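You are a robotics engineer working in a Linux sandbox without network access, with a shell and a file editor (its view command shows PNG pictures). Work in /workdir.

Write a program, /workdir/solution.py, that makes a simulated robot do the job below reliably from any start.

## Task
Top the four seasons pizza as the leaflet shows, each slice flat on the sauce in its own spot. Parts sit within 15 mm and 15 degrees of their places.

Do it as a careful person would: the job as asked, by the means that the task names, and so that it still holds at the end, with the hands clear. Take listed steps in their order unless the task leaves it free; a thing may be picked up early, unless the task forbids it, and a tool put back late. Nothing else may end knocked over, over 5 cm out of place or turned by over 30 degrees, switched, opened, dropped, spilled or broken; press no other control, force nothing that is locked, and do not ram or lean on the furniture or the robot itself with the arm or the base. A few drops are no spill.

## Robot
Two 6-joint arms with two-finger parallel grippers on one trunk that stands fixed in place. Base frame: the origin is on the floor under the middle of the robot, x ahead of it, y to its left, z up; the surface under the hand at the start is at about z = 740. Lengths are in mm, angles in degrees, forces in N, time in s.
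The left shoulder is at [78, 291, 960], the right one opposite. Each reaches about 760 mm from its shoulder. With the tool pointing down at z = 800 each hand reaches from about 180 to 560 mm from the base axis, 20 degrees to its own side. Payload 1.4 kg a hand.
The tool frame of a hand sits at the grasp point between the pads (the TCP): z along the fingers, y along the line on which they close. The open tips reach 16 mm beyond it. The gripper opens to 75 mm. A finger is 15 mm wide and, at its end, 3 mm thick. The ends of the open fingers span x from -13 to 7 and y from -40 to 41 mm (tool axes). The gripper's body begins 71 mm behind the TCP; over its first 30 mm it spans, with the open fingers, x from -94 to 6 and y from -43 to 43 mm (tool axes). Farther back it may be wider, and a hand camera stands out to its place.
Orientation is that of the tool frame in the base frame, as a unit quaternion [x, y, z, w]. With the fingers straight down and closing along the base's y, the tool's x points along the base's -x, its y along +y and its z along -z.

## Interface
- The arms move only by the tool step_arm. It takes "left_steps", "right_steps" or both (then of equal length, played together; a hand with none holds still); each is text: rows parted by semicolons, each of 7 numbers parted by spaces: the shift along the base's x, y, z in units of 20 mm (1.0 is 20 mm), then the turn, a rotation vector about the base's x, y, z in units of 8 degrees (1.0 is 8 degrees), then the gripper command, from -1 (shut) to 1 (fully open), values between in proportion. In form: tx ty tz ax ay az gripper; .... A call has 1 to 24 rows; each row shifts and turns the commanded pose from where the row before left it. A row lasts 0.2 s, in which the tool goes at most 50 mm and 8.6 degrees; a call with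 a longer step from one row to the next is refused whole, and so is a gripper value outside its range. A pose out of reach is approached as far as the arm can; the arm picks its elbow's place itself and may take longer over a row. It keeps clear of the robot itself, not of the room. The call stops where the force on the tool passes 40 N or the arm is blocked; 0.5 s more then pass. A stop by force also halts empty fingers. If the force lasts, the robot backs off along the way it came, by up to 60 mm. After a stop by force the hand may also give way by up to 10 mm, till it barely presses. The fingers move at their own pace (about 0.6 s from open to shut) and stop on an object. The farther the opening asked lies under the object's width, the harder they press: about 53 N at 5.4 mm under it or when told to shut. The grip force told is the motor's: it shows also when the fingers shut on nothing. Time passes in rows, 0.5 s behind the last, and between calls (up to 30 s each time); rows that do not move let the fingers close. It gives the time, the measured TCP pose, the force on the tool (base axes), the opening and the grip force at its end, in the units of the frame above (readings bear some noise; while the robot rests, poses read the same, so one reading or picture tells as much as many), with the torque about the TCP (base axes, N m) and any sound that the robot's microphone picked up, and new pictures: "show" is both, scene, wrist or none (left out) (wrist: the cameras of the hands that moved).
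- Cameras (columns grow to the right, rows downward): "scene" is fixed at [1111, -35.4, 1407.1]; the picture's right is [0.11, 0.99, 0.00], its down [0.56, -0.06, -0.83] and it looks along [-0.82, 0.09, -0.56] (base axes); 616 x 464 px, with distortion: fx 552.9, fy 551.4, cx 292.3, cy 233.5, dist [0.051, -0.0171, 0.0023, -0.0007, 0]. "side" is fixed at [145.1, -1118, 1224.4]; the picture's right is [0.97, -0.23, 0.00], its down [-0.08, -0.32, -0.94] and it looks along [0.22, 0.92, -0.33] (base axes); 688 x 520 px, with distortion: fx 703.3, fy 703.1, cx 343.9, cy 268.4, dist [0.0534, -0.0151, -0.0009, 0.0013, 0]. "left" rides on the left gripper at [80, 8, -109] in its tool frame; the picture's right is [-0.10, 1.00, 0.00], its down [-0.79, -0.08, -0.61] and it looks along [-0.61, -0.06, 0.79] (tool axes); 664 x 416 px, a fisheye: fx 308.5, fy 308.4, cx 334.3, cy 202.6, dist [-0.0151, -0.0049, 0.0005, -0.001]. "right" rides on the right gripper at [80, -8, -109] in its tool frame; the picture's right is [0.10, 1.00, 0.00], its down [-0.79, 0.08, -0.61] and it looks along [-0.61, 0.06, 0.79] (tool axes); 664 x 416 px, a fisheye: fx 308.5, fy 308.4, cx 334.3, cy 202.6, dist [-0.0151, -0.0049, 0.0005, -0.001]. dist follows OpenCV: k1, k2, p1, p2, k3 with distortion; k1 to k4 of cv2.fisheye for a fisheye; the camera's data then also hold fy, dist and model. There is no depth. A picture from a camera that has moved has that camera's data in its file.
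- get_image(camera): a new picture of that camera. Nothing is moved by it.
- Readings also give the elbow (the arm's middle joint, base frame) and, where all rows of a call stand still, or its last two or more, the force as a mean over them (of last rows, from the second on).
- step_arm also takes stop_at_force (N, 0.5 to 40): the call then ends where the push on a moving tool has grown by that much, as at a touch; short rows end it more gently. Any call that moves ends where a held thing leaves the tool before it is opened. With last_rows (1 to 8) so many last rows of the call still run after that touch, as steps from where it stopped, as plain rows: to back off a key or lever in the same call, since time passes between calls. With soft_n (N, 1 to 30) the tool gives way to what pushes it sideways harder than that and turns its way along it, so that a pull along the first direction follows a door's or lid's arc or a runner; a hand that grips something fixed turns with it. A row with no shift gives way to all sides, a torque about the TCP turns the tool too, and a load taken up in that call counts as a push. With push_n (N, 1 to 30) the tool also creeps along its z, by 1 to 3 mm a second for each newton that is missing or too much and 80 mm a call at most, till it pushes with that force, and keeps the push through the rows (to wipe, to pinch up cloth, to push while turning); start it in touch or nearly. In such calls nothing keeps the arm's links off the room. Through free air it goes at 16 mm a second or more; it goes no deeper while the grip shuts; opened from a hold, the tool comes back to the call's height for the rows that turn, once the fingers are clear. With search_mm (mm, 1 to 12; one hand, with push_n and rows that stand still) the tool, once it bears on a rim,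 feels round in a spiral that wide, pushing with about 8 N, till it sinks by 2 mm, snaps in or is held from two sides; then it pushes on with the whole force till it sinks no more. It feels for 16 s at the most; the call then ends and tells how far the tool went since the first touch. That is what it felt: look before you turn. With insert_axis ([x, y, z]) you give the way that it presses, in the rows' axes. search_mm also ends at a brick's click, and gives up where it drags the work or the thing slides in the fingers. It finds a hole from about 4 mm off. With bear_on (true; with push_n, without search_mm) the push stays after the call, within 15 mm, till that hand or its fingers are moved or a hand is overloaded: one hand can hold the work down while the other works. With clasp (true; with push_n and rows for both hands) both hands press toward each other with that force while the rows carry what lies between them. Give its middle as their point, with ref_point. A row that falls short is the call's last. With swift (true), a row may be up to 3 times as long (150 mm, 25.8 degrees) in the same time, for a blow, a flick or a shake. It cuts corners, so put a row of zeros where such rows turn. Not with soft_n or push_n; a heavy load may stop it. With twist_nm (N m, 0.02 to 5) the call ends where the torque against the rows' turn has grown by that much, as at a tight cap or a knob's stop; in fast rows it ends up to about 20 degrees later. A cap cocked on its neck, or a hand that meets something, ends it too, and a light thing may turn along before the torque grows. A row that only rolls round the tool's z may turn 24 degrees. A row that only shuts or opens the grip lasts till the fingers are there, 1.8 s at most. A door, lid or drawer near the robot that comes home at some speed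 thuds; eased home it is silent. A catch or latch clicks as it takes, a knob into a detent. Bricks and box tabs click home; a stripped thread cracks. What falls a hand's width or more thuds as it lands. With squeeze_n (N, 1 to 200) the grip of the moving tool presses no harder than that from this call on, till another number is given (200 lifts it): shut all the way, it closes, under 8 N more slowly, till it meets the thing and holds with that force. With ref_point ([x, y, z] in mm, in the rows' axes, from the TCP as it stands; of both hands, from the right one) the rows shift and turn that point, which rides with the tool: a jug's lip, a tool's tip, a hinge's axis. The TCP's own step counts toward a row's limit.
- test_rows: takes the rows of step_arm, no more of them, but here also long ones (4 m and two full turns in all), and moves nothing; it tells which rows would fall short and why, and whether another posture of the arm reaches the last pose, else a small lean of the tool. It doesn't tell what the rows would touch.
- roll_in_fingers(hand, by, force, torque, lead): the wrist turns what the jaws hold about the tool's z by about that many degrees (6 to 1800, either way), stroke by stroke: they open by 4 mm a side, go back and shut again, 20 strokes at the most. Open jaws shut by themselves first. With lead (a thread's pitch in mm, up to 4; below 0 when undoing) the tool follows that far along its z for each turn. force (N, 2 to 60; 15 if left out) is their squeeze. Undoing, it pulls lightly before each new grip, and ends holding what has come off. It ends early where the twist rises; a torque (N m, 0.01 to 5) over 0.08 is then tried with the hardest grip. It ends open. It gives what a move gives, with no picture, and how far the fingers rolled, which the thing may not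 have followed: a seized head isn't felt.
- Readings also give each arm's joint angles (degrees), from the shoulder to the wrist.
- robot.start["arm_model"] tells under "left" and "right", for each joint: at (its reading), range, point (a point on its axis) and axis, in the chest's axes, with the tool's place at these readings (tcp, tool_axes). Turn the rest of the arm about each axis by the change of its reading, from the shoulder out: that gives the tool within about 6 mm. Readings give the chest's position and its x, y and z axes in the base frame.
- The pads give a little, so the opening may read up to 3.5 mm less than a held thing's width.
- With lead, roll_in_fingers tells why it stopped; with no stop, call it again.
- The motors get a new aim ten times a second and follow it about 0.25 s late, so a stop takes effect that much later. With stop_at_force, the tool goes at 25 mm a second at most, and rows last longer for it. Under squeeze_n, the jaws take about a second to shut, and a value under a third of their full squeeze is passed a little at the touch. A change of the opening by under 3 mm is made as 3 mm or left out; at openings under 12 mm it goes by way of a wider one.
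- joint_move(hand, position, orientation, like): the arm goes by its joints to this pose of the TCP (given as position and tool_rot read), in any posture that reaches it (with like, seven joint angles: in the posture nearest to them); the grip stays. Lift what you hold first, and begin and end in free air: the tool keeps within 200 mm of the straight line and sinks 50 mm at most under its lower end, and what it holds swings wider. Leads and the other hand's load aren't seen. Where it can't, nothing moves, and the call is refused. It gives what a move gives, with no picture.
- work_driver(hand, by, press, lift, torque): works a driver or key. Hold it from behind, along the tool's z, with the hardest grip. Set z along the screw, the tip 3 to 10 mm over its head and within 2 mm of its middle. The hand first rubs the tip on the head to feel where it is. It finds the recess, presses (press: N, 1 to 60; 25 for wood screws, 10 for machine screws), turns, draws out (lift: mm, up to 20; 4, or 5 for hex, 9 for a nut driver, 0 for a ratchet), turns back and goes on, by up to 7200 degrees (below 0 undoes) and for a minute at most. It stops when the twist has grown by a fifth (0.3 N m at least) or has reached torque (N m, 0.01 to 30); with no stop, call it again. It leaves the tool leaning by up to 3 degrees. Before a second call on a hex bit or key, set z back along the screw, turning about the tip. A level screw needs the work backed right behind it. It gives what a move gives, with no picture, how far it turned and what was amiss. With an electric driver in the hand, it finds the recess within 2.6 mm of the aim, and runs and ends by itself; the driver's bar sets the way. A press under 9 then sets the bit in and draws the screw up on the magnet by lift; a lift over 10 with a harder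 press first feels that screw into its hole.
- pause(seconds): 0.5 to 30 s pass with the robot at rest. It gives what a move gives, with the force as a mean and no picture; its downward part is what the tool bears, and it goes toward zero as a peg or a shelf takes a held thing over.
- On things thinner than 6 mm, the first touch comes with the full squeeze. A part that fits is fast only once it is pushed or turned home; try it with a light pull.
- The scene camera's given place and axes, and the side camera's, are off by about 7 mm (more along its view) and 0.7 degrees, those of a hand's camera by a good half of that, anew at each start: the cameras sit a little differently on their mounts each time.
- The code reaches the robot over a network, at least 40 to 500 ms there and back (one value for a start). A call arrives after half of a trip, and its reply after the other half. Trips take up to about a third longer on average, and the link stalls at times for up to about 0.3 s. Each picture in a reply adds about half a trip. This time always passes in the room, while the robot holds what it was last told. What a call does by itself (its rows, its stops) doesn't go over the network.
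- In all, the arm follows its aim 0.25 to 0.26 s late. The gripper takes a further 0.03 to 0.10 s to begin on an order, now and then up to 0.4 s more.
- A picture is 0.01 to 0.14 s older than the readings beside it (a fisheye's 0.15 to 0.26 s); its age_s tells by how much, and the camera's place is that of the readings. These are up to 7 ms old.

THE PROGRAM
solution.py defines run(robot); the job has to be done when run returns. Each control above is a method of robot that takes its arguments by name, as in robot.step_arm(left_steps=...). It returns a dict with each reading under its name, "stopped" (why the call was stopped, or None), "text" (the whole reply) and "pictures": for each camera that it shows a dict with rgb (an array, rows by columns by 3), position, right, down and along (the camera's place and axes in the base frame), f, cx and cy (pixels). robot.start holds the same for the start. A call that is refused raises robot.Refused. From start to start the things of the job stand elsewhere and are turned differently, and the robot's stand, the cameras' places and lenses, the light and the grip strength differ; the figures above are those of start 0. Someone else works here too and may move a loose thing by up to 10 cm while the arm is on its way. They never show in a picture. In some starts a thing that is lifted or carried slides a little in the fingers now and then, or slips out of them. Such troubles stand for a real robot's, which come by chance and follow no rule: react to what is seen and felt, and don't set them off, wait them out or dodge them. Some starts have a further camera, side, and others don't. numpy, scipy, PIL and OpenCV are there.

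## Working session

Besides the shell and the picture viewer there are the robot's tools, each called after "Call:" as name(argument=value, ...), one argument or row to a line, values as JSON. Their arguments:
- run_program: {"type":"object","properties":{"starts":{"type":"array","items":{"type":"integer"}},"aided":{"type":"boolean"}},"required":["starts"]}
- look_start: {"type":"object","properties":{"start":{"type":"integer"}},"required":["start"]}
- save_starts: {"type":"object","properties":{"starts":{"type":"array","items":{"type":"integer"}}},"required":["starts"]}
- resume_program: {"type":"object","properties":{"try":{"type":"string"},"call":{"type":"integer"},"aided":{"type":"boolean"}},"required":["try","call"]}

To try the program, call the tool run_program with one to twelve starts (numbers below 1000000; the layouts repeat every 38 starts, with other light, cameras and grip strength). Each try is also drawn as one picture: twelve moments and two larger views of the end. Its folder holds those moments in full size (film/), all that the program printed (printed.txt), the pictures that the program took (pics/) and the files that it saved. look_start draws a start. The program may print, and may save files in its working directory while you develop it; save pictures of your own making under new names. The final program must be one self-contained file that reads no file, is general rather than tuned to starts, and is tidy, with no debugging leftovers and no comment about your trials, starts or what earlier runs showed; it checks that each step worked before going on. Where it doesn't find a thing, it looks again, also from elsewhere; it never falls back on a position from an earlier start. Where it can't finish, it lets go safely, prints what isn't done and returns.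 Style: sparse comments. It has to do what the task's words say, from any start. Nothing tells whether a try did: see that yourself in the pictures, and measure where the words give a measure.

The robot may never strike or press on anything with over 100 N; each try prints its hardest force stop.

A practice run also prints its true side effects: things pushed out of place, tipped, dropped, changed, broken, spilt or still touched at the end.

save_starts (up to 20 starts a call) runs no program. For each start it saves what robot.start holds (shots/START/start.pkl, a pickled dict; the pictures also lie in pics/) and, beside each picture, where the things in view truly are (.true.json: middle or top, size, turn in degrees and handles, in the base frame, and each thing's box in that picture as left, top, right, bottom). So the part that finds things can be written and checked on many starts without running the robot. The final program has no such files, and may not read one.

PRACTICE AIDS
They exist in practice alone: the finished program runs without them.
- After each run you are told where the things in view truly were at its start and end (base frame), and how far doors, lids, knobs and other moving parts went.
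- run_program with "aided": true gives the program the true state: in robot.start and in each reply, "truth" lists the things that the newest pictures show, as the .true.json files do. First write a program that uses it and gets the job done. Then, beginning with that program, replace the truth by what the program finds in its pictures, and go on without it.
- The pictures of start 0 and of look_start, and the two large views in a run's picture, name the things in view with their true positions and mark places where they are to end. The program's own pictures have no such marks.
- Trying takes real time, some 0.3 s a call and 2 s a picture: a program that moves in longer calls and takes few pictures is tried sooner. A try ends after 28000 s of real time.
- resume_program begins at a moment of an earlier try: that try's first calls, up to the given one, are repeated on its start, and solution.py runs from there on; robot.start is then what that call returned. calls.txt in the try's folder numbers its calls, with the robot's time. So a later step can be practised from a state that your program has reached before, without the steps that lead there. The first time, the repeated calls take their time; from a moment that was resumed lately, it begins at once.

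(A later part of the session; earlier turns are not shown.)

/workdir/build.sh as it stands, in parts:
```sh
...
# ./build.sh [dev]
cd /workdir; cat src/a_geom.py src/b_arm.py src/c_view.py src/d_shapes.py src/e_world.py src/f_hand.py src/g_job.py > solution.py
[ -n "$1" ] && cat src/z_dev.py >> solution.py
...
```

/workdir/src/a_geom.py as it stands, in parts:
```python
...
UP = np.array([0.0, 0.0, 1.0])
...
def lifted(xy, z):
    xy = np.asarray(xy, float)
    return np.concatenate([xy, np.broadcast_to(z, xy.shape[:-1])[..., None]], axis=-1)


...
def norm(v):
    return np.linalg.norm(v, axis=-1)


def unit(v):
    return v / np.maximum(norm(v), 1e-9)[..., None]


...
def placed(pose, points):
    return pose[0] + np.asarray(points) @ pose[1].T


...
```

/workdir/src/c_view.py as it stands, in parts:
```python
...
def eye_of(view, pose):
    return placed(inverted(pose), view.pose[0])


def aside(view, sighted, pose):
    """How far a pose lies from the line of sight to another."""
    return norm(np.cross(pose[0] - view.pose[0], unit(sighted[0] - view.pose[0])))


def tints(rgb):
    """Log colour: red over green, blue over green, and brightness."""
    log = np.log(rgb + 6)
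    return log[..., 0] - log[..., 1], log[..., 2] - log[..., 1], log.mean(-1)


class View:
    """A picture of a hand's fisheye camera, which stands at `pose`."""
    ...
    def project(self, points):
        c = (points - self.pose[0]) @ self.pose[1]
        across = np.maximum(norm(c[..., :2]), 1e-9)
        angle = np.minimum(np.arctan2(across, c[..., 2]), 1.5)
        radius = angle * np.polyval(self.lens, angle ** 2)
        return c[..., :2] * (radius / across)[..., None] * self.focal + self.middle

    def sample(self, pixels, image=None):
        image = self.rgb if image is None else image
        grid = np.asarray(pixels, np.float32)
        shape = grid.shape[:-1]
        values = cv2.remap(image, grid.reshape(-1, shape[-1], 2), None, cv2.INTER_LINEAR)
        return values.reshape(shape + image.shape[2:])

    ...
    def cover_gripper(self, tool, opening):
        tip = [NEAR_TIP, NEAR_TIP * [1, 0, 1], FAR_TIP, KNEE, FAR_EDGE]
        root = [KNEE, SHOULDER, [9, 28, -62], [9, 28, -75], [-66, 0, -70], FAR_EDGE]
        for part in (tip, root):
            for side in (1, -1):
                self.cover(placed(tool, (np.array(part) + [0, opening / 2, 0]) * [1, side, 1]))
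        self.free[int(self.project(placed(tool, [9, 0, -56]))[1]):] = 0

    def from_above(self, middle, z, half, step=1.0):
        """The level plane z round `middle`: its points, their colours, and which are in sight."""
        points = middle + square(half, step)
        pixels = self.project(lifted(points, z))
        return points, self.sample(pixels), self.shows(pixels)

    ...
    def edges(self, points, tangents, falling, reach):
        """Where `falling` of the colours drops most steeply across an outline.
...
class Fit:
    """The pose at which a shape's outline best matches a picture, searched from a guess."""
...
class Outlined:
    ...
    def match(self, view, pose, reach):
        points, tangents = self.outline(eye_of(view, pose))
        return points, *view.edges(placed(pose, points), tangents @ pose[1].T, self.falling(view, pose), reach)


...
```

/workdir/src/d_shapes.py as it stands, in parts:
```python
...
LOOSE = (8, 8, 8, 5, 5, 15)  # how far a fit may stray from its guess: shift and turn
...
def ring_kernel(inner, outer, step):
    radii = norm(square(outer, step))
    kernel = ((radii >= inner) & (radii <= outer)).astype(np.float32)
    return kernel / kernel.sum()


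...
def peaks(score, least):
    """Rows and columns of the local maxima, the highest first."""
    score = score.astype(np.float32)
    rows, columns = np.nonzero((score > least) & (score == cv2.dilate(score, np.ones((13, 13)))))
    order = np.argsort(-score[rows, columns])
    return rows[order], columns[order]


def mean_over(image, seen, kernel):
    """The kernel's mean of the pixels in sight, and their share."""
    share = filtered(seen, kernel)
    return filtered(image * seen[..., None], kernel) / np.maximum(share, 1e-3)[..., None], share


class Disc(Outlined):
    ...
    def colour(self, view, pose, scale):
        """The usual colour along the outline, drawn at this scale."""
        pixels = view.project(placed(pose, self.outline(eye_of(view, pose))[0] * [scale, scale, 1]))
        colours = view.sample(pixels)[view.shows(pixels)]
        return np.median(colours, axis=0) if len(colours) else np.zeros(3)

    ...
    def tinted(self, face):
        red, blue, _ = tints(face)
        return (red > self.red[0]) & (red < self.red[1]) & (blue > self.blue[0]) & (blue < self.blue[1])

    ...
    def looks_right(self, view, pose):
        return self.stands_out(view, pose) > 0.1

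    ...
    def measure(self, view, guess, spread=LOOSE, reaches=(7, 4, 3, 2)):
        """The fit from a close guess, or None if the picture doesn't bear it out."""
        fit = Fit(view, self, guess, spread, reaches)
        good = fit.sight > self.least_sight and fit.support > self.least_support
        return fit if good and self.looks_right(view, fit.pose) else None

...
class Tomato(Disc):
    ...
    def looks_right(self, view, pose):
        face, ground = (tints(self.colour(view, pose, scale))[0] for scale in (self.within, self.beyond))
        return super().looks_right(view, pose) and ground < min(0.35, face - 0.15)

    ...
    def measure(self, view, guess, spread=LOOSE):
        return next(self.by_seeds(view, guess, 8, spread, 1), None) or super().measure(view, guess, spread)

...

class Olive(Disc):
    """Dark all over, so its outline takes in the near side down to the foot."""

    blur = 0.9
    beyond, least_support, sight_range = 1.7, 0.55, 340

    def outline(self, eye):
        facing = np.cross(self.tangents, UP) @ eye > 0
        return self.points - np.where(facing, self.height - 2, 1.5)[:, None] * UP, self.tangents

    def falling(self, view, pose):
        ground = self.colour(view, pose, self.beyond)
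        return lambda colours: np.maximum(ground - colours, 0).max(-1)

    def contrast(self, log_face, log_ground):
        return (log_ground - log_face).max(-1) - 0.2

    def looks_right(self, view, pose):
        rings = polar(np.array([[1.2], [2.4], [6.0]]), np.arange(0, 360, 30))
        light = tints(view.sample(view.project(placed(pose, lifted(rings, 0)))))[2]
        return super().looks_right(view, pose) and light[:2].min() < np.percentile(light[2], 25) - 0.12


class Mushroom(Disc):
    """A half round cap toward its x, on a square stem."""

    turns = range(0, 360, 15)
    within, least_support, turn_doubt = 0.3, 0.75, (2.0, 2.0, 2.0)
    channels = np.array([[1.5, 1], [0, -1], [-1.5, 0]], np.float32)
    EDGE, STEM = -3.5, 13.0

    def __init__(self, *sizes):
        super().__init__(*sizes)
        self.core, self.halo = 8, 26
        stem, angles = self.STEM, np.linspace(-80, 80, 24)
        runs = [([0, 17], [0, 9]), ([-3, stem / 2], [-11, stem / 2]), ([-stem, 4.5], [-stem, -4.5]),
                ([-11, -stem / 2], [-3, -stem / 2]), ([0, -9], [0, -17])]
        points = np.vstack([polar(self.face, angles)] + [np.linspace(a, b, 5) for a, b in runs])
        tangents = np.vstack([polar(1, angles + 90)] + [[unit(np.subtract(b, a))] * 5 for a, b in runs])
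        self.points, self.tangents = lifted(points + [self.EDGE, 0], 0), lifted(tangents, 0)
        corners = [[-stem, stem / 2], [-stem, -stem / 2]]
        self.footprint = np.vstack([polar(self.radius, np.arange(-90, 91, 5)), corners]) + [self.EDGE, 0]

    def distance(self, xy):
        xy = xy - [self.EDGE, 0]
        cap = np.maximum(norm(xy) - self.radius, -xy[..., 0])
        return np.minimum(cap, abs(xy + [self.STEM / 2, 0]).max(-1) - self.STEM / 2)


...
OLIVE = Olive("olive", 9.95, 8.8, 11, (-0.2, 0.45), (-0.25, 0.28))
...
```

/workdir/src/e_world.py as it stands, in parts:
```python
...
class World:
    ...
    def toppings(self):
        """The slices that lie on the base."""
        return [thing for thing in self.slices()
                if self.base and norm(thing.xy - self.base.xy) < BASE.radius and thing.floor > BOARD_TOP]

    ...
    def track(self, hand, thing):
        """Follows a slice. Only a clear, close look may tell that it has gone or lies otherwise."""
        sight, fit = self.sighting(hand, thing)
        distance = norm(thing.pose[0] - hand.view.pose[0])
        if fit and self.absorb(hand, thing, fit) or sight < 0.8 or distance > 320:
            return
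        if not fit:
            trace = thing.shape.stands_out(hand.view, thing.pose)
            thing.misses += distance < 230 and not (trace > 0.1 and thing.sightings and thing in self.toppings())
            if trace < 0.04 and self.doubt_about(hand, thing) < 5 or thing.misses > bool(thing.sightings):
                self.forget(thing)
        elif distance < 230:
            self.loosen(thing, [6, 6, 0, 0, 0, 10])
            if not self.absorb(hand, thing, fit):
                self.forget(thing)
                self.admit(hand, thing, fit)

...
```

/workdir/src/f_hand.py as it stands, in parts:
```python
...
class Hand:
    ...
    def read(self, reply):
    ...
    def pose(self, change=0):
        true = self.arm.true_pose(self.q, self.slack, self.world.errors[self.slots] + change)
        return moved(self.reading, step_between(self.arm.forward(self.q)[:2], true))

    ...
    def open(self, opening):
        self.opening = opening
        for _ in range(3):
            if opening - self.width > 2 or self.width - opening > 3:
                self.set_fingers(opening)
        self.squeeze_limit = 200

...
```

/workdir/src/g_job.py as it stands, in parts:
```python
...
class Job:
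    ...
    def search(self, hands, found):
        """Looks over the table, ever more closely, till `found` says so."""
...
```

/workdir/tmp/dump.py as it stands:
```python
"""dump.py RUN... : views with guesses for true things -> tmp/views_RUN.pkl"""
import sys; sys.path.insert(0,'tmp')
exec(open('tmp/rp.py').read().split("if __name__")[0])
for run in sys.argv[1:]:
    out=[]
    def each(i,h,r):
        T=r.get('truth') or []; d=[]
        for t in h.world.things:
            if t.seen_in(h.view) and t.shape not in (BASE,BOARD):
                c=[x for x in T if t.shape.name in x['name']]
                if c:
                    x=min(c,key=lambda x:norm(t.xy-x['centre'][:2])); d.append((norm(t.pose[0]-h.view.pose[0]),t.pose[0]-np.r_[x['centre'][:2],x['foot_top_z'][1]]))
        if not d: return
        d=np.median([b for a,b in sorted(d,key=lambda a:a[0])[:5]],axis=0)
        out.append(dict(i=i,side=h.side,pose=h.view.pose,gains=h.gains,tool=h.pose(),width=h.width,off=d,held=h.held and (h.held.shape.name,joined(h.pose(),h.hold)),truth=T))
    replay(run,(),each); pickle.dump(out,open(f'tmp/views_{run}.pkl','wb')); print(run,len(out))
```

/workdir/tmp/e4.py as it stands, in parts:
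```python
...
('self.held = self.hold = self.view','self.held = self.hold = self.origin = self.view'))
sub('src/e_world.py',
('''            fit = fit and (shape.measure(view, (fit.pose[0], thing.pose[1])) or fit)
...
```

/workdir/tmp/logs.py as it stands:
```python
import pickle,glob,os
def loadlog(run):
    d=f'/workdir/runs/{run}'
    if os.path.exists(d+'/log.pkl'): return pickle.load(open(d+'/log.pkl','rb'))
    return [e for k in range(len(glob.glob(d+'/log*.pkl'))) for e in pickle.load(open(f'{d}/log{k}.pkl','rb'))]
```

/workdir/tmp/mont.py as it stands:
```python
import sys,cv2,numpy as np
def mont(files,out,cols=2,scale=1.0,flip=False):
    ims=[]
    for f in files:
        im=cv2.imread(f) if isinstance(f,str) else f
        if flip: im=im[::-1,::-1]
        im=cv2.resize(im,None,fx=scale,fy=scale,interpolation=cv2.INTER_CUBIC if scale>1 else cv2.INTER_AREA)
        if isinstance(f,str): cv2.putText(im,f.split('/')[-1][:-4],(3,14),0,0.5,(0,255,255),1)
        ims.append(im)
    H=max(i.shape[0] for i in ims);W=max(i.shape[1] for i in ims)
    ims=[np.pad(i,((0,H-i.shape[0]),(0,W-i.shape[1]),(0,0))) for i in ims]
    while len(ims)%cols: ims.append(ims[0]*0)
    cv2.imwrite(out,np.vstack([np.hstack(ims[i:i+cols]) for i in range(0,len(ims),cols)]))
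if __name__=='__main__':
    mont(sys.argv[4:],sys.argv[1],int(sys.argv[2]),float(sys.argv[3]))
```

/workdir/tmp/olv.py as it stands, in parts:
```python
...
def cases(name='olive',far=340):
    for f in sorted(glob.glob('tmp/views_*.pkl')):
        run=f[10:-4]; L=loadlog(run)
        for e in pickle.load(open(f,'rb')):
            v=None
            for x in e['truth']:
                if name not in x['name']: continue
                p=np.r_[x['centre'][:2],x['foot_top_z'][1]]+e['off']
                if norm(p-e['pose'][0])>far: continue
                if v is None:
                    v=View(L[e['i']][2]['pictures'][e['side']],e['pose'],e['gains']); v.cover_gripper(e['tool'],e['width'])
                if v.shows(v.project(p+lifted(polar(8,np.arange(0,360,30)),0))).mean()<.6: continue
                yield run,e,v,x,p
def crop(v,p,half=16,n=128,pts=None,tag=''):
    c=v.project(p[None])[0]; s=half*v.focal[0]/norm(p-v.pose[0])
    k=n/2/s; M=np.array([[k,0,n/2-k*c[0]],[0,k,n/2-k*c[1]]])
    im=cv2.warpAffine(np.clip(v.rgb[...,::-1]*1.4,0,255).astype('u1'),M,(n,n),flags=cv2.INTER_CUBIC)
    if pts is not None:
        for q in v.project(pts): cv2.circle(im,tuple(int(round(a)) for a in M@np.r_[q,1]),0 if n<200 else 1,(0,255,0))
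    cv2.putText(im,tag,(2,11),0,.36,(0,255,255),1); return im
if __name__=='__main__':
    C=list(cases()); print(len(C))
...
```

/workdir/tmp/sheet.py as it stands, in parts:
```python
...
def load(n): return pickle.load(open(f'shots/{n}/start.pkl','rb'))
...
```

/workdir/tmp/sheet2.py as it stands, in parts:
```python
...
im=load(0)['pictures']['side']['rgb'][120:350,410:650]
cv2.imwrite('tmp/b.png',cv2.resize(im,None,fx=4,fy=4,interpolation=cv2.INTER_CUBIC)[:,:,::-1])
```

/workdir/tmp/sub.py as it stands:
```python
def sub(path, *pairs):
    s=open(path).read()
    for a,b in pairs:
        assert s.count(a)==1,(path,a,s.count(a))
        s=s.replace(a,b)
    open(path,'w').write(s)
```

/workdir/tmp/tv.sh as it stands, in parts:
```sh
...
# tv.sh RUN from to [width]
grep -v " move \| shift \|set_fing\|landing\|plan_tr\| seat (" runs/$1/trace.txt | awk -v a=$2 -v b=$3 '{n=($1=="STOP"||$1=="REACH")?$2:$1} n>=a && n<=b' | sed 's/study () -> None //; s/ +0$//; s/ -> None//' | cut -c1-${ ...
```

View /workdir/tmp/a.png

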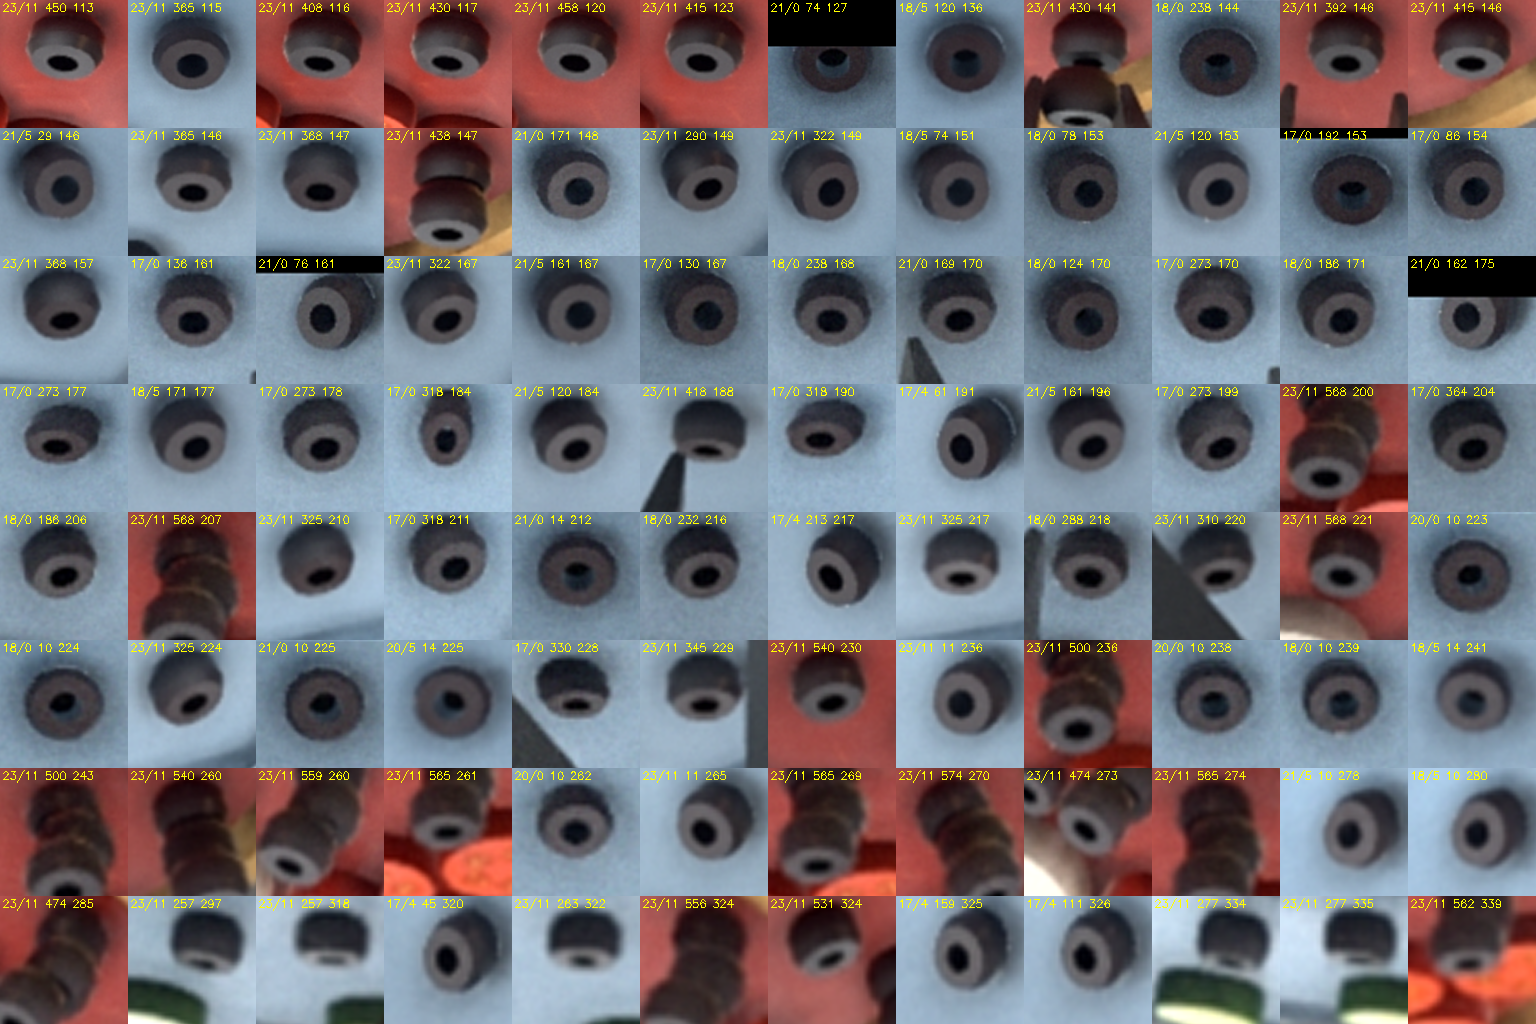

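```bash
cd /workdir; cat > tmp/olv2.py <<'EOF'
exec(open('tmp/olv.py').read().split("if __name__")[0])
import time,collections
C=[c for c in cases() if not(c[0]=='023_start11' and c[1]['i']>430 and c[3]['centre'][0]>500 and c[3]['foot_top_z'][0]>755 and sum(norm(np.subtract(t['centre'][:2],c[3]['centre'][:2]))<14 for t in c[1]['truth'] if 'olive' in t['name'])>1)]
rs=np.random.RandomState(0); S=collections.defaultdict(list); bad=[]
for run,e,v,x,p in C:
    d=norm(p-v.pose[0]); held=x['foot_top_z'][0]>765
    key=('held' if held else 'sauce' if x['foot_top_z'][0]>755 else 'tray',int(d>200)+int(d>270))
    g=(p+np.r_[rs.randn(2)*1.5,0],np.eye(3)); f=OLIVE.measure(v,g)
    s=next((s for s in OLIVE.search(v,p[:2]+rs.randn(2)*5,p[2],24,2) if aside(v,s.pose,(p,))<5),None)
    S[key].append((f is not None,s is not None,aside(v,f.pose,(p,)) if f else np.nan,norm(f.pose[0]-v.pose[0])-d if f else np.nan,f.support if f else np.nan))
    if not f or not s:
        F=Fit(v,OLIVE,g,LOOSE); bad.append(crop(v,p,pts=placed(F.pose,OLIVE.match(v,F.pose,2)[0]),n=200,tag='%s %d %.0f m%d s%d su%.2f lr%d'%(run[1:3]+'/'+run[9:],e['i'],d,bool(f),bool(s),F.support,OLIVE.looks_right(v,F.pose))))
for k in sorted(S):
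    a=np.array(S[k],float); print(k,len(a),'meas %.2f search %.2f aside %.2f depth %.1f+-%.1f support %.2f min %.2f'%(a[:,0].mean(),a[:,1].mean(),np.nanmean(a[:,2]),np.nanmean(a[:,3]),np.nanstd(a[:,3]),np.nanmean(a[:,4]),np.nanmin(a[:,4])))
if bad: mont(bad[:32],'tmp/a.png',8)
if len(sys.argv)>1:
    fp=[];tp=0;t0=time.time();n=0
    for f in sorted(glob.glob('tmp/views_*.pkl')):
        run=f[10:-4]; L=loadlog(run)
        for e in pickle.load(open(f,'rb'))[::2]:
            v=View(L[e['i']][2]['pictures'][e['side']],e['pose'],e['gains']); v.cover_gripper(e['tool'],e['width']); n+=1
            P=[(np.r_[x['centre'][:2],x['foot_top_z'][1]]+e['off'],) for x in e['truth'] if 'olive' in x['name']]
            for s in OLIVE.search(v,v.pose[0][:2]+160*unit(v.pose[1][:2,2]),755,380,10):
                if not(s.sight>.7 and s.support>OLIVE.least_support+.15 and norm(s.pose[0]-v.pose[0])<340): continue
                if any(aside(v,s.pose,p)<8 for p in P): tp+=1
                else: fp.append(crop(v,s.pose[0],n=200,pts=placed(s.pose,OLIVE.match(v,s.pose,2)[0]),tag='%s %d %.2f'%(run[1:3]+'/'+run[9:],e['i'],s.support)))
    print('tp',tp,'fp',len(fp),'s/pic',(time.time()-t0)/n)
    if fp: mont(fp[:32],'tmp/b.png',8)
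EOF
python3 tmp/olv2.py all 2>&1 | grep -v Warn
```

```text
('held', 0) 2 meas 0.50 search 0.00 aside 0.71 depth 0.6+-0.0 support 0.63 min 0.63
('sauce', 0) 10 meas 0.20 search 0.20 aside 0.42 depth -1.2+-0.8 support 0.76 min 0.73
('sauce', 1) 4 meas 0.75 search 0.50 aside 0.65 depth 3.9+-1.3 support 0.73 min 0.70
('sauce', 2) 6 meas 0.33 search 0.50 aside 0.83 depth 0.6+-1.0 support 0.99 min 0.98
('tray', 0) 85 meas 0.82 search 0.79 aside 0.69 depth -1.5+-6.1 support 0.80 min 0.56
('tray', 1) 44 meas 1.00 search 0.98 aside 0.52 depth -1.8+-3.3 support 0.86 min 0.67
('tray', 2) 30 meas 0.90 search 0.50 aside 1.44 depth 2.5+-2.4 support 0.78 min 0.60
tp 59 fp 2 s/pic 0.19974866895114674
```

```bash
cd /workdir; cp -r src src_023; python3 - <<'EOF'
s=open('src/d_shapes.py').read()
a=s.index('class Olive(Disc):'); b=s.index('class Mushroom(Disc):')
s=s[:a]+'''class Olive(Disc):
    """A dark barrel, seen by its silhouette and by the black hole in its face."""

    blur = 0.8
    beyond, least_support, sight_range = 1.6, 0.55, 340
    PROFILE = np.array([[7.8, 0], [9.6, -2.2], [9.6, -8.8], [7.8, -11]])  # radius and z
    HOLE = 3.6

    def outline(self, eye):
        outward = np.cross(self.tangents, UP)
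        radius, z = self.PROFILE[(self.PROFILE @ [[eye[2]] * len(outward), -outward @ eye]).argmax(0)].T
        return radius[:, None] * outward + z[:, None] * UP, self.tangents

    def falling(self, view, pose):
        ground = self.colour(view, pose, self.beyond)
        return lambda colours: np.maximum(ground - colours, 0).max(-1)

    def match(self, view, pose, reach):
        rim, tangents = self.points[::2] * self.HOLE / self.face, self.tangents[::2] @ pose[1].T
        hole = view.edges(placed(pose, rim), tangents, lambda colours: -40 * tints(colours)[2], reach)
        return [np.concatenate(pair) for pair in zip(super().match(view, pose, reach), (rim, *hole))]

    def ring(self, view, pose, radius):
        return view.sample(view.project(placed(pose, self.points * radius / self.face)))

    def stands_out(self, view, pose):
        face = np.median(self.ring(view, pose, 5.8), axis=0)
        ground = self.colour(view, pose, self.beyond)
        return self.tinted(face) * (np.log(ground + 6) - np.log(face + 6)).max()

    def looks_right(self, view, pose):
        hole, face = (tints(self.ring(view, pose, radius))[2] for radius in (2, 5.8))
        return super().looks_right(view, pose) and hole.min() < np.percentile(face, 10) - 0.12

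    def patches(self, view, middle, z, span):
        points, colours, seen = view.from_above(middle, z, span + self.halo, 1.25)
        log = np.log(colours + 6)
        (hole, _), (face, share), (ground, _) = (mean_over(log, seen, ring_kernel(*radii, 1.25))
                                                 for radii in ((0, 2.6), (4.9, 7), (11, 15)))
        mottle = mean_over(log[..., 1:2] ** 2, seen, ring_kernel(4.9, 7, 1.25))[0][..., 0] - face[..., 1] ** 2
        score = np.minimum((face - hole)[..., 1], 0.8) + np.minimum((ground - face).max(-1), 0.6) - 2 * np.sqrt(abs(mottle))
        near = (norm(points - middle) < span) & (norm(points - view.pose[0][:2]) < 2 * (view.pose[0][2] - z))
        return points[peaks(score * self.tinted(np.exp(face) - 6) * (share > 0.7) * near, 0.15)]

    def align(self, view, pose, span=10):
        return super().align(view, pose, span) if span != 10 else pose


'''+s[b:]
open('src/d_shapes.py','w').write(s)
EOF
python3 tmp/olv2.py all 2>&1 | grep -v Warn
```

```text
('held', 0) 2 meas 1.00 search 0.00 aside 0.50 depth 0.9+-1.9 support 0.75 min 0.70
('sauce', 0) 10 meas 1.00 search 0.00 aside 0.45 depth 4.3+-2.7 support 0.78 min 0.64
('sauce', 1) 4 meas 1.00 search 0.00 aside 0.38 depth 12.6+-1.3 support 0.83 min 0.81
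('sauce', 2) 6 meas 1.00 search 0.00 aside 0.53 depth 11.1+-2.7 support 0.91 min 0.79
('tray', 0) 85 meas 0.91 search 0.13 aside 0.69 depth 5.3+-4.8 support 0.86 min 0.60
('tray', 1) 44 meas 1.00 search 0.02 aside 0.51 depth 9.6+-2.9 support 0.86 min 0.76
('tray', 2) 30 meas 0.77 search 0.00 aside 1.21 depth 12.8+-3.7 support 0.80 min 0.65
tp 1 fp 0 s/pic 0.5017269569284776
```

View /workdir/tmp/a.png

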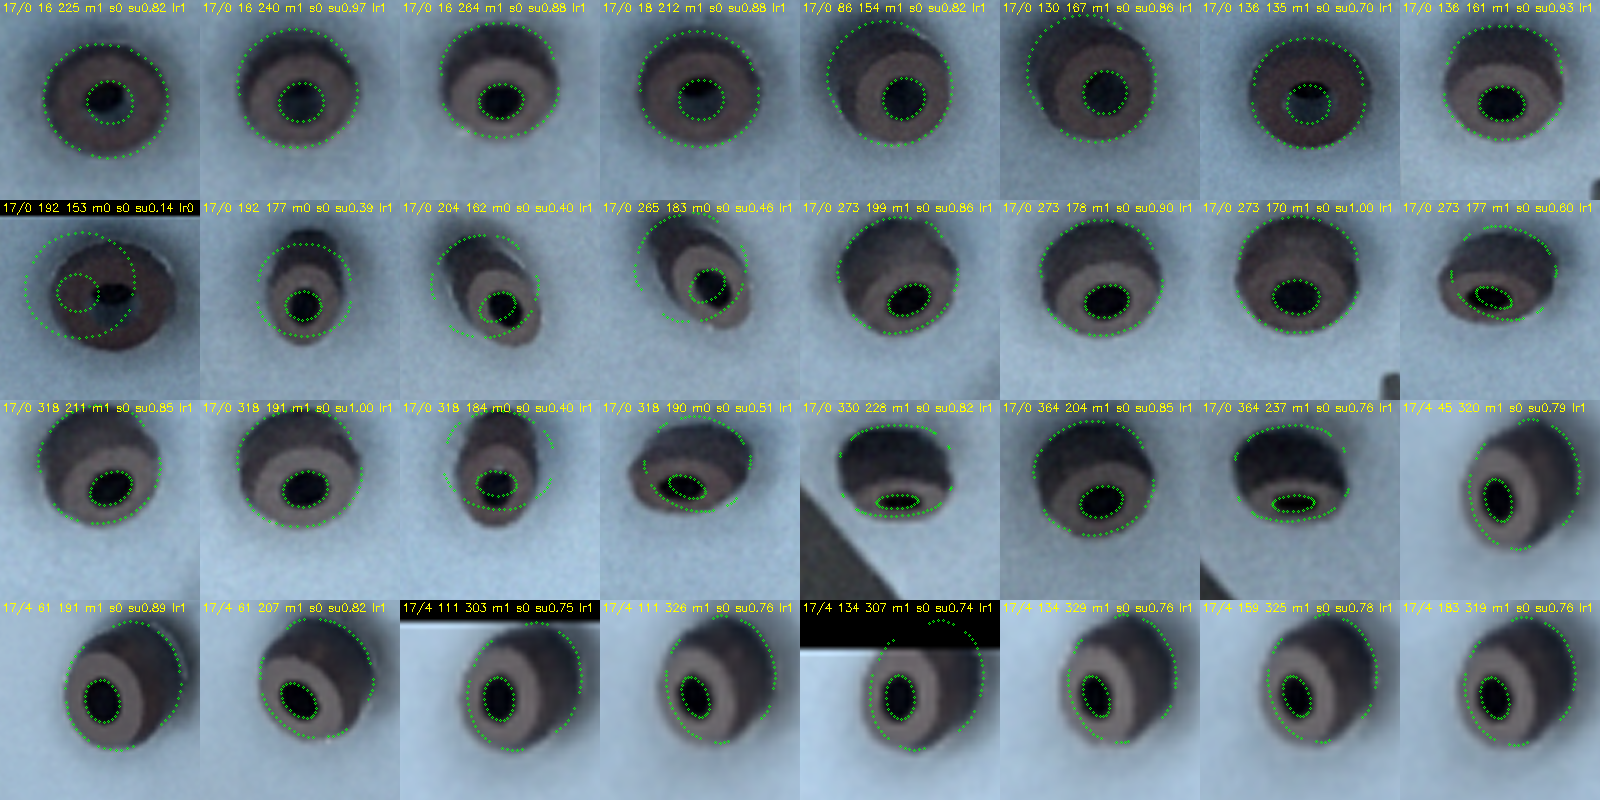

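```bash
cd /workdir; python3 - <<'EOF'
import sys; sys.path.insert(0,'tmp')
from sub import sub
sub('src/d_shapes.py',("""        log = np.log(colours + 6)
        (hole, _), (face, share), (ground, _) = (mean_over(log, seen, ring_kernel(*radii, 1.25))
                                                 for radii in ((0, 2.6), (4.9, 7), (11, 15)))
        mottle = mean_over(log[..., 1:2] ** 2, seen, ring_kernel(4.9, 7, 1.25))[0][..., 0] - face[..., 1] ** 2
        score = np.minimum((face - hole)[..., 1], 0.8) + np.minimum((ground - face).max(-1), 0.6) - 2 * np.sqrt(abs(mottle))
        near = (norm(points - middle) < span) & (norm(points - view.pose[0][:2]) < 2 * (view.pose[0][2] - z))
        return points[peaks(score * self.tinted(np.exp(face) - 6) * (share > 0.7) * near, 0.15)]
""","""        log = np.log(colours + 6)
        log = np.dstack([log, log[..., 1] ** 2])
        (hole, _), (face, share), (ground, _) = (mean_over(log, seen, ring_kernel(*radii, 1.25))
                                                 for radii in ((0, 2.6), (4.9, 7), (11, 15)))
        mottle = np.sqrt(abs(face[..., 3] - face[..., 1] ** 2))
        score = np.minimum((face - hole)[..., 1], 0.8) + np.minimum((ground - face)[..., :3].max(-1), 0.6) - 2 * mottle
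        near = (norm(points - middle) < span) & (norm(points - view.pose[0][:2]) < 2 * (view.pose[0][2] - z))
        return points[peaks(score * self.tinted(np.exp(face[..., :3]) - 6) * (share > 0.7) * near, 0.15)]
"""))
sub('tmp/olv2.py',("rs=np.random","C=[c for c in C if not(c[0][:3] in('017','018') and c[1]['i']>185)]\nrs=np.random"))
EOF
cat > tmp/olv3.py <<'EOF'
exec(open('tmp/olv2.py').read().split("rs=np.random")[0])
from scipy.optimize import least_squares
D=[]
for run,e,v,x,p in C:
    d=norm(p-v.pose[0])
    if d>240 or x['foot_top_z'][0]>765: continue
    f=OLIVE.measure(v,(p,np.eye(3)))
    if not f or f.support<.7: continue
    loc,found,n,tr=OLIVE.match(v,f.pose,2); t=v.pose[0]+unit(f.pose[0]-v.pose[0])*d
    D.append((v,t,found,n,tr))
def res(a):
    OLIVE.PROFILE=np.array([[a[0],0],[a[1],-a[2]],[a[1],-a[3]],[a[4],-a[5]]]); out=[]
    for v,t,found,n,tr in D:
        pose=(t,np.eye(3)); loc=np.vstack([OLIVE.outline(eye_of(v,pose))[0],OLIVE.points[::2]*a[6]/OLIVE.face])
        m=((v.project(placed(pose,loc))-found)*n).sum(1)*tr; A=n*tr[:,None]
        out.append(m-A@np.linalg.lstsq(A,m,rcond=None)[0])
    return np.concatenate(out)
a0=np.array([7.8,9.6,2.2,8.8,7.8,11,3.6]); r=least_squares(res,a0,loss='cauchy',f_scale=.5,diff_step=1e-2); print(len(D),r.x,np.std(res(a0)),np.std(r.fun))
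EOF
python3 tmp/olv3.py
```

```text
90 [ 7.85  9.22  2.55  8.95  7.33 11.06  3.42] 0.6776426705332813 0.6565650594499466
```

```bash
cd /workdir; python3 - <<'EOF'
import sys; sys.path.insert(0,'tmp')
from sub import sub
sub('src/d_shapes.py',("[[7.8, 0], [9.6, -2.2], [9.6, -8.8], [7.8, -11]]","[[7.8, 0], [9.2, -2.5], [9.2, -8.9], [7.3, -11]]"),("HOLE = 3.6","HOLE = 3.4"))
EOF
python3 tmp/olv2.py all 2>&1 | grep -v Warn
```

```text
('held', 0) 2 meas 1.00 search 0.00 aside 0.53 depth -1.8+-0.8 support 0.86 min 0.84
('sauce', 0) 10 meas 1.00 search 0.90 aside 0.43 depth -0.1+-1.7 support 0.86 min 0.72
('sauce', 1) 4 meas 1.00 search 1.00 aside 0.38 depth 7.2+-2.0 support 0.83 min 0.81
('sauce', 2) 6 meas 1.00 search 0.83 aside 0.57 depth 7.2+-2.5 support 0.92 min 0.83
('tray', 0) 62 meas 0.92 search 0.92 aside 0.64 depth -0.6+-3.0 support 0.89 min 0.64
('tray', 1) 33 meas 0.97 search 0.97 aside 0.46 depth 2.0+-2.2 support 0.87 min 0.79
('tray', 2) 28 meas 0.75 search 0.54 aside 1.16 depth 8.4+-2.6 support 0.79 min 0.67
tp 73 fp 0 s/pic 0.22244881321402157
```

View /workdir/tmp/a.png

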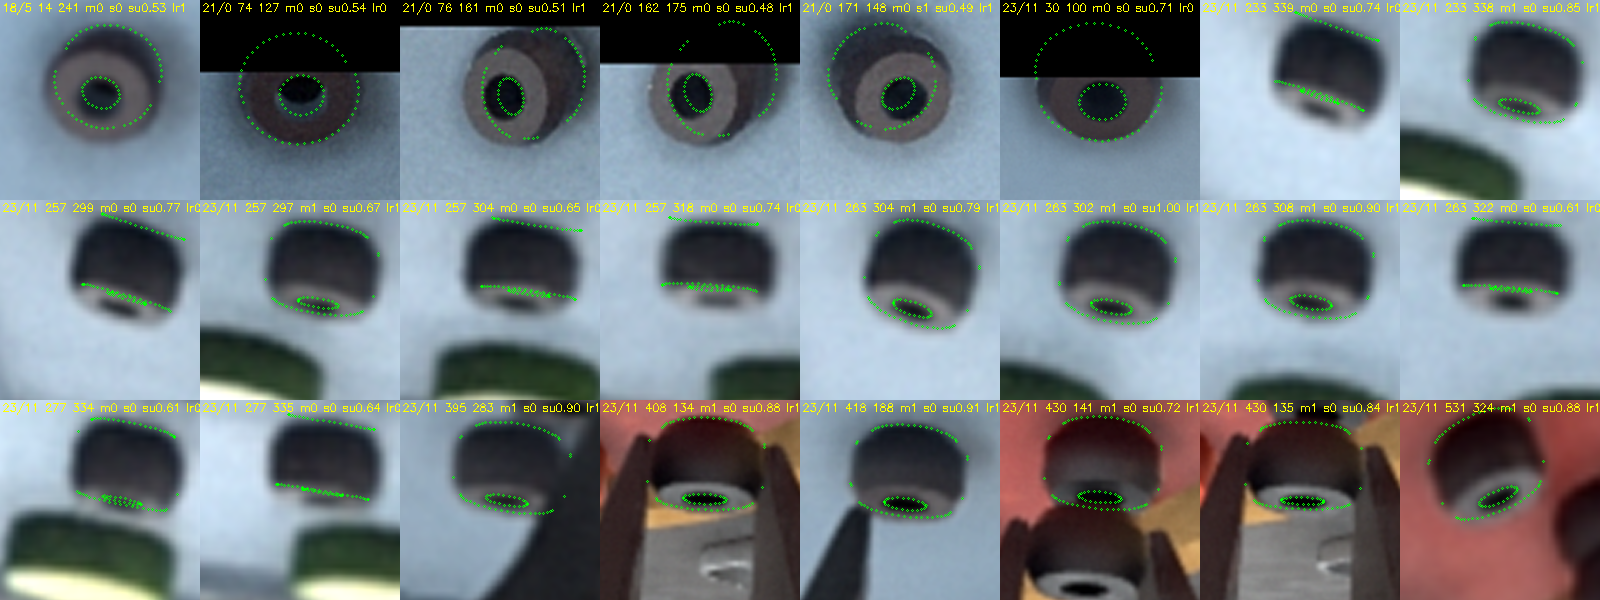

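```bash
cd /workdir; python3 - <<'EOF'
import sys; sys.path.insert(0,'tmp')
from sub import sub
sub('src/d_shapes.py',("""        return lambda colours: np.maximum(ground - colours, 0).max(-1)

    def match""","""        darkest = max((ground - np.median(self.ring(view, pose, 5.8), axis=0)).max(), 25)
        return lambda colours: np.clip((ground - colours).max(-1), 0, darkest)

    def match"""),
("< 2 * (view.pose[0][2] - z))\n        return points[peaks(score * self","< 3.5 * (view.pose[0][2] - z))\n        return points[peaks(score * self"),
("""        return super().align(view, pose, span) if span != 10 else pose
""","""        places = self.patches(view, pose[0][:2], pose[0][2], span)
        return (lifted(places[0], pose[0][2]), pose[1]) if len(places) else pose
"""))
EOF
python3 tmp/olv2.py all 2>&1 | grep -v Warn
```

```text
('held', 0) 2 meas 1.00 search 1.00 aside 0.72 depth -5.4+-0.7 support 0.81 min 0.67
('sauce', 0) 10 meas 1.00 search 1.00 aside 0.40 depth -9.5+-7.8 support 0.72 min 0.58
('sauce', 1) 4 meas 1.00 search 1.00 aside 0.50 depth -9.3+-1.6 support 0.85 min 0.83
('sauce', 2) 6 meas 1.00 search 1.00 aside 0.60 depth -13.2+-2.7 support 0.85 min 0.64
('tray', 0) 62 meas 0.95 search 0.95 aside 0.64 depth -8.1+-7.3 support 0.82 min 0.60
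('tray', 1) 33 meas 0.97 search 0.97 aside 0.45 depth -5.6+-4.3 support 0.92 min 0.79
('tray', 2) 28 meas 0.93 search 0.89 aside 1.51 depth -11.8+-5.0 support 0.85 min 0.72
tp 93 fp 0 s/pic 0.26330204150255987
```

View /workdir/tmp/a.png

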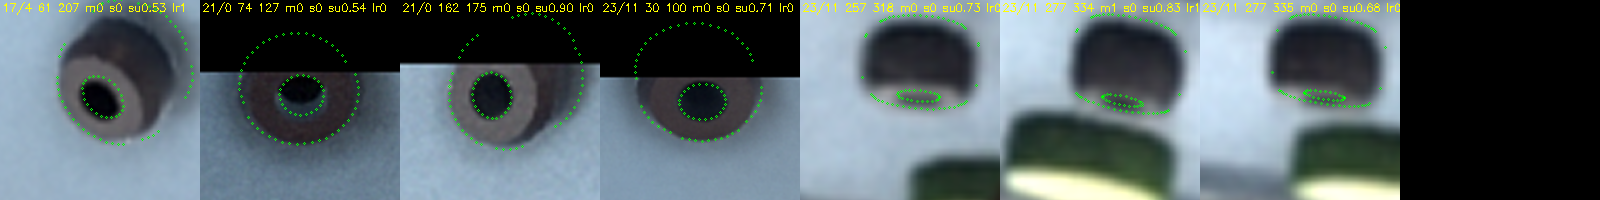

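```bash
cd /workdir; python3 - <<'EOF'
import sys; sys.path.insert(0,'tmp')
from sub import sub
sub('src/d_shapes.py',("""        darkest = max((ground - np.median(self.ring(view, pose, 5.8), axis=0)).max(), 25)
        return lambda colours: np.clip((ground - colours).max(-1), 0, darkest)
""","""        return lambda colours: np.maximum(ground - colours, 0).max(-1)
"""),
("""        return (lifted(places[0], pose[0][2]), pose[1]) if len(places) else pose
""","""        return (lifted(places[0], pose[0][2]), pose[1]) if len(places) else pose

    def measure(self, view, guess, spread=LOOSE):
        return super().measure(view, self.align(view, guess, 6), spread, (3, 3, 2, 2))
"""))
EOF
python3 tmp/olv2.py all 2>&1 | grep -v Warn
```

```text
('held', 0) 2 meas 1.00 search 1.00 aside 0.50 depth -2.2+-1.1 support 0.80 min 0.79
('sauce', 0) 10 meas 1.00 search 1.00 aside 0.42 depth -0.6+-1.2 support 0.89 min 0.77
('sauce', 1) 4 meas 1.00 search 1.00 aside 0.37 depth 7.0+-2.1 support 0.81 min 0.79
('sauce', 2) 6 meas 1.00 search 1.00 aside 0.56 depth 6.9+-2.7 support 0.91 min 0.83
('tray', 0) 62 meas 0.95 search 0.95 aside 0.64 depth -0.8+-2.9 support 0.90 min 0.65
('tray', 1) 33 meas 1.00 search 1.00 aside 0.46 depth 1.1+-1.4 support 0.90 min 0.79
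('tray', 2) 28 meas 0.89 search 0.86 aside 1.44 depth 4.7+-2.8 support 0.83 min 0.67
tp 88 fp 0 s/pic 0.3175782091477338
```

View /workdir/tmp/a.png

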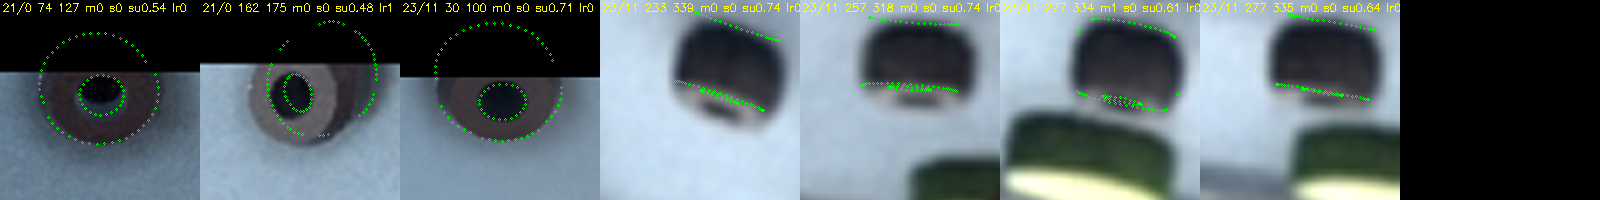

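```bash
cd /workdir; python3 - <<'EOF'
import sys; sys.path.insert(0,'tmp')
from sub import sub
sub('src/e_world.py',("not (trace > 0.1 and thing.sightings and thing in self.toppings())","not (trace > 0.1 and thing in self.toppings())"))
EOF
grep -v "set_fing\|search" runs/023_start11/trace.txt | awk '{n=($1=="STOP"||$1=="REACH")?$2:$1} n>=120 && n<=180' | sed 's/study () -> None //; s/ +0$//; s/ -> None//' | cut -c1-210
```

```text
120 215s move ([573.1,76.9,781.2,9.4,20.0]) -> True [-1.9,0.2,-3.2] F1.5 +1
121 216s move ([573.1,76.9,781.2,9.4,20.0]) -> True [-0.6,0.3,-2.2] F1.5 +1
122 217s move ([573.1,76.9,765.2,9.4,20.0]) -> True [0.4,-0.3,-0.2] F1.2 +1
122 217s shift ([573.1,76.9,765.2,9.4,20.0]) -> 0.5  +1
124 220s move ([573.1,76.9,792.0,9.4,20.0]) -> True [-4.1,1.9,-10.1] +1
127 221s L mus(-4,4,0,1) boa(-3,3,-0) bas(-4,3,0,0) moz(-3,3,1) tom(-2,2,0)
127 221s plan_transfer (toma[358, 461, 753] spot[37, 75] (L R)) -> (L 20 g50) 
127 228s move ([357.7,461.5,792.0,31.9,20.0] [357.7,461.5,777.0,31.9,20.0]) -> True [-2.1,4.0,1.4] +1
130 229s L tom(-7,4,2) mus(-4,4,0,1) mus(-5,4,0,-0) mus(-5,3,0,-0)
130 229s plan_transfer (toma[358, 461, 753] spot[37, 75] (L)) -> (L 20 g50) 
130 233s move ([357.7,461.2,756.6,31.7,20.0]) -> True [0.8,-0.8,1.4] +1
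130 233s shift ([357.7,461.2,756.6,31.7,20.0] 2) -> 1.7  +1
131 234s move ([357.7,461.2,744.1,31.7,20.0]) -> True [1.3,0.5,0.1] +1
131 234s shift ([357.7,461.2,744.1,31.7,20.0]) -> 1.4  +1
132 237s pinch (39.5) -> True w38.6 F1.8 +2
134 238s move ([357.7,461.2,792.0,31.7,20.0]) -> True [0.1,0.6,1.9] +1
127 238s pick (toma[358, 461, 753] spot[37, 75]) -> L  +8
135 238s landing (L spot[37, 75]) -> [575.8,120.9,763.3,51.7,20.0] 
135 243s move ([575.8,120.9,792.0,51.7,20.0] [575.8,120.9,779.3,51.7,20.0]) -> True [-10.2,2.5,-15.7] F1.2 +1
139 245s L mus(-4,4,0,-0) mus(-5,4,0,-0) boa(-2,4,-0) bas(-3,3,0,0) moz(-2,3,1) tom(-1,3,1) Htom(2,1,-1)
139 245s landing (L spot[37, 75]) -> [575.2,120.0,764.3,51.7,20.0] 
139 249s move ([575.2,120.0,780.3,51.7,20.0]) -> True [-3.1,1.0,3.2] F1.5 +1
140 250s move ([575.2,120.0,780.3,51.7,20.0]) -> True [1.5,0.0,7.6] F1.1 +1
141 252s move ([575.2,120.0,780.3,51.7,20.0]) -> True [0.7,-0.1,0.4] F1.0 +1
139 252s shift ([575.2,120.0,780.3,51.7,20.0] 1.2) -> 0.8  +3
142 253s move ([575.2,120.0,764.3,51.7,20.0]) -> True [-3.6,1.0,1.2] F1.1 +1
143 254s move ([575.2,120.0,764.3,51.7,20.0]) -> True [0.2,-0.6,0.5] F1.4 +1
142 254s shift ([575.2,120.0,764.3,51.7,20.0]) -> 0.8  +2
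145 257s move ([575.2,120.0,792.0,51.7,20.0]) -> True [-1.8,0.9,-0.3] +1
149 260s forget_base () 
149 260s L 
135 260s place (L spot[37, 75])  +14
   STOP 149 stopped in row 10 (left hand): the arm was blocked; the commanded pose is now the measured one
149 264s move ([420.0,300.0,860.0,-0.0,8.0]) -> False [0.0,0.0,0.0] +1
152 265s L bas(-13,6,-1,1) moz(-12,6,-0) tom(-12,5,-2)
152 265s forget_base () 
152 270s move ([486.7,73.8,865.0,-28.0,10.0]) -> True [7.1,0.7,6.6] +1
155 271s L mus(-4,5,0,1) bas(-4,4,1,0) moz(-4,4,2) tom(-4,3,1) tom(-3,3,1)
149 271s find_base () -> True  +6
155 277s move ([300,420,900,0,0]) -> True [0.9,-0.2,3.7] +1
156 280s move ([470.5,-6.6,850.0,35.5,20.0]) -> True [-0.5,-0.3,-0.3] +1
159 282s R mus(-5,5,0,-0) mus(-5,4,0,-0) oli(0,3,-0) bas(-4,4,1,0) moz(-3,3,2) tom(-4,3,1) tom(-3,3,1) boa(-7,4,0)
155 282s find_board ()  +4
159 282s seat () -> [541.9,50.5] 
159 282s seat_base () 
159 288s move ([300,-420,900,0,0]) -> True [-0.2,-1.3,0.6] +1
160 290s move ([420.0,300.0,860.0,-0.0,8.0]) -> True [0.9,-0.7,2.5] +1
163 291s L mus(-4,5,0,0) mus(-5,5,0,-0) mus(-5,4,1,-0) bas(-4,4,1,0) moz(-3,4,2)
163 295s move ([520.0,330.0,850.0,1.9,20.0]) -> True [3.0,0.3,2.1] +1
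166 296s L mus(-5,5,0,0) mus(-5,4,0,-0) bas(-4,4,1,0) moz(-4,4,2) tom(-4,3,2) tom(-4,3,1) boa tom(-5,6,1)
166 296s plan_transfer (toma[705, 404, 752] spot[75, 37] (L R)) -> (L 40 g0) 
166 302s move ([705.0,404.5,792.0,5.3,40.0] [705.0,404.5,777.0,5.3,40.0]) -> True [14.1,1.9,22.7] +1
170 305s L tom(-7,6,2)
170 305s plan_transfer (toma[703, 404, 753] spot[75, 37] (L)) -> (L 40 g0) 
170 307s move ([703.2,404.1,757.2,5.3,40.0]) -> True [-4.0,-0.6,-12.4] +1
170 307s shift ([703.2,404.1,757.2,5.3,40.0] 2) -> 13.1  +1
171 308s move ([703.2,404.1,792.0,5.3,40.0]) -> True [-3.0,0.7,-11.4] +1
175 311s L tom(-5,7,1)
166 311s pick (toma[705, 404, 752] spot[75, 37])  +9
175 311s plan_transfer (toma[705, 405, 752] spot[75, 37] (L R)) -> (L 43 g30) 
175 316s move ([705.3,404.7,792.0,35.3,43.0] [705.3,404.7,777.0,35.3,43.0]) -> True [1.1,-3.0,7.9] +1
179 319s L tom(-5,7,1)
179 319s plan_transfer (toma[705, 405, 752] spot[75, 37] (L)) -> (L 43 g30) 
179 322s move ([705.2,404.9,756.3,35.4,43.0]) -> True [-1.4,0.5,-0.5] +1
179 322s shift ([705.2,404.9,756.3,35.4,43.0] 2) -> 1.6  +1
180 323s move ([705.2,404.9,743.8,35.4,43.0]) -> True [-5.6,-0.6,-10.9] +1
180 323s shift ([705.2,404.9,743.8,35.4,43.0]) -> 12.2  +1
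175 326s pick (toma[705, 405, 752] spot[75, 37])  +9
```

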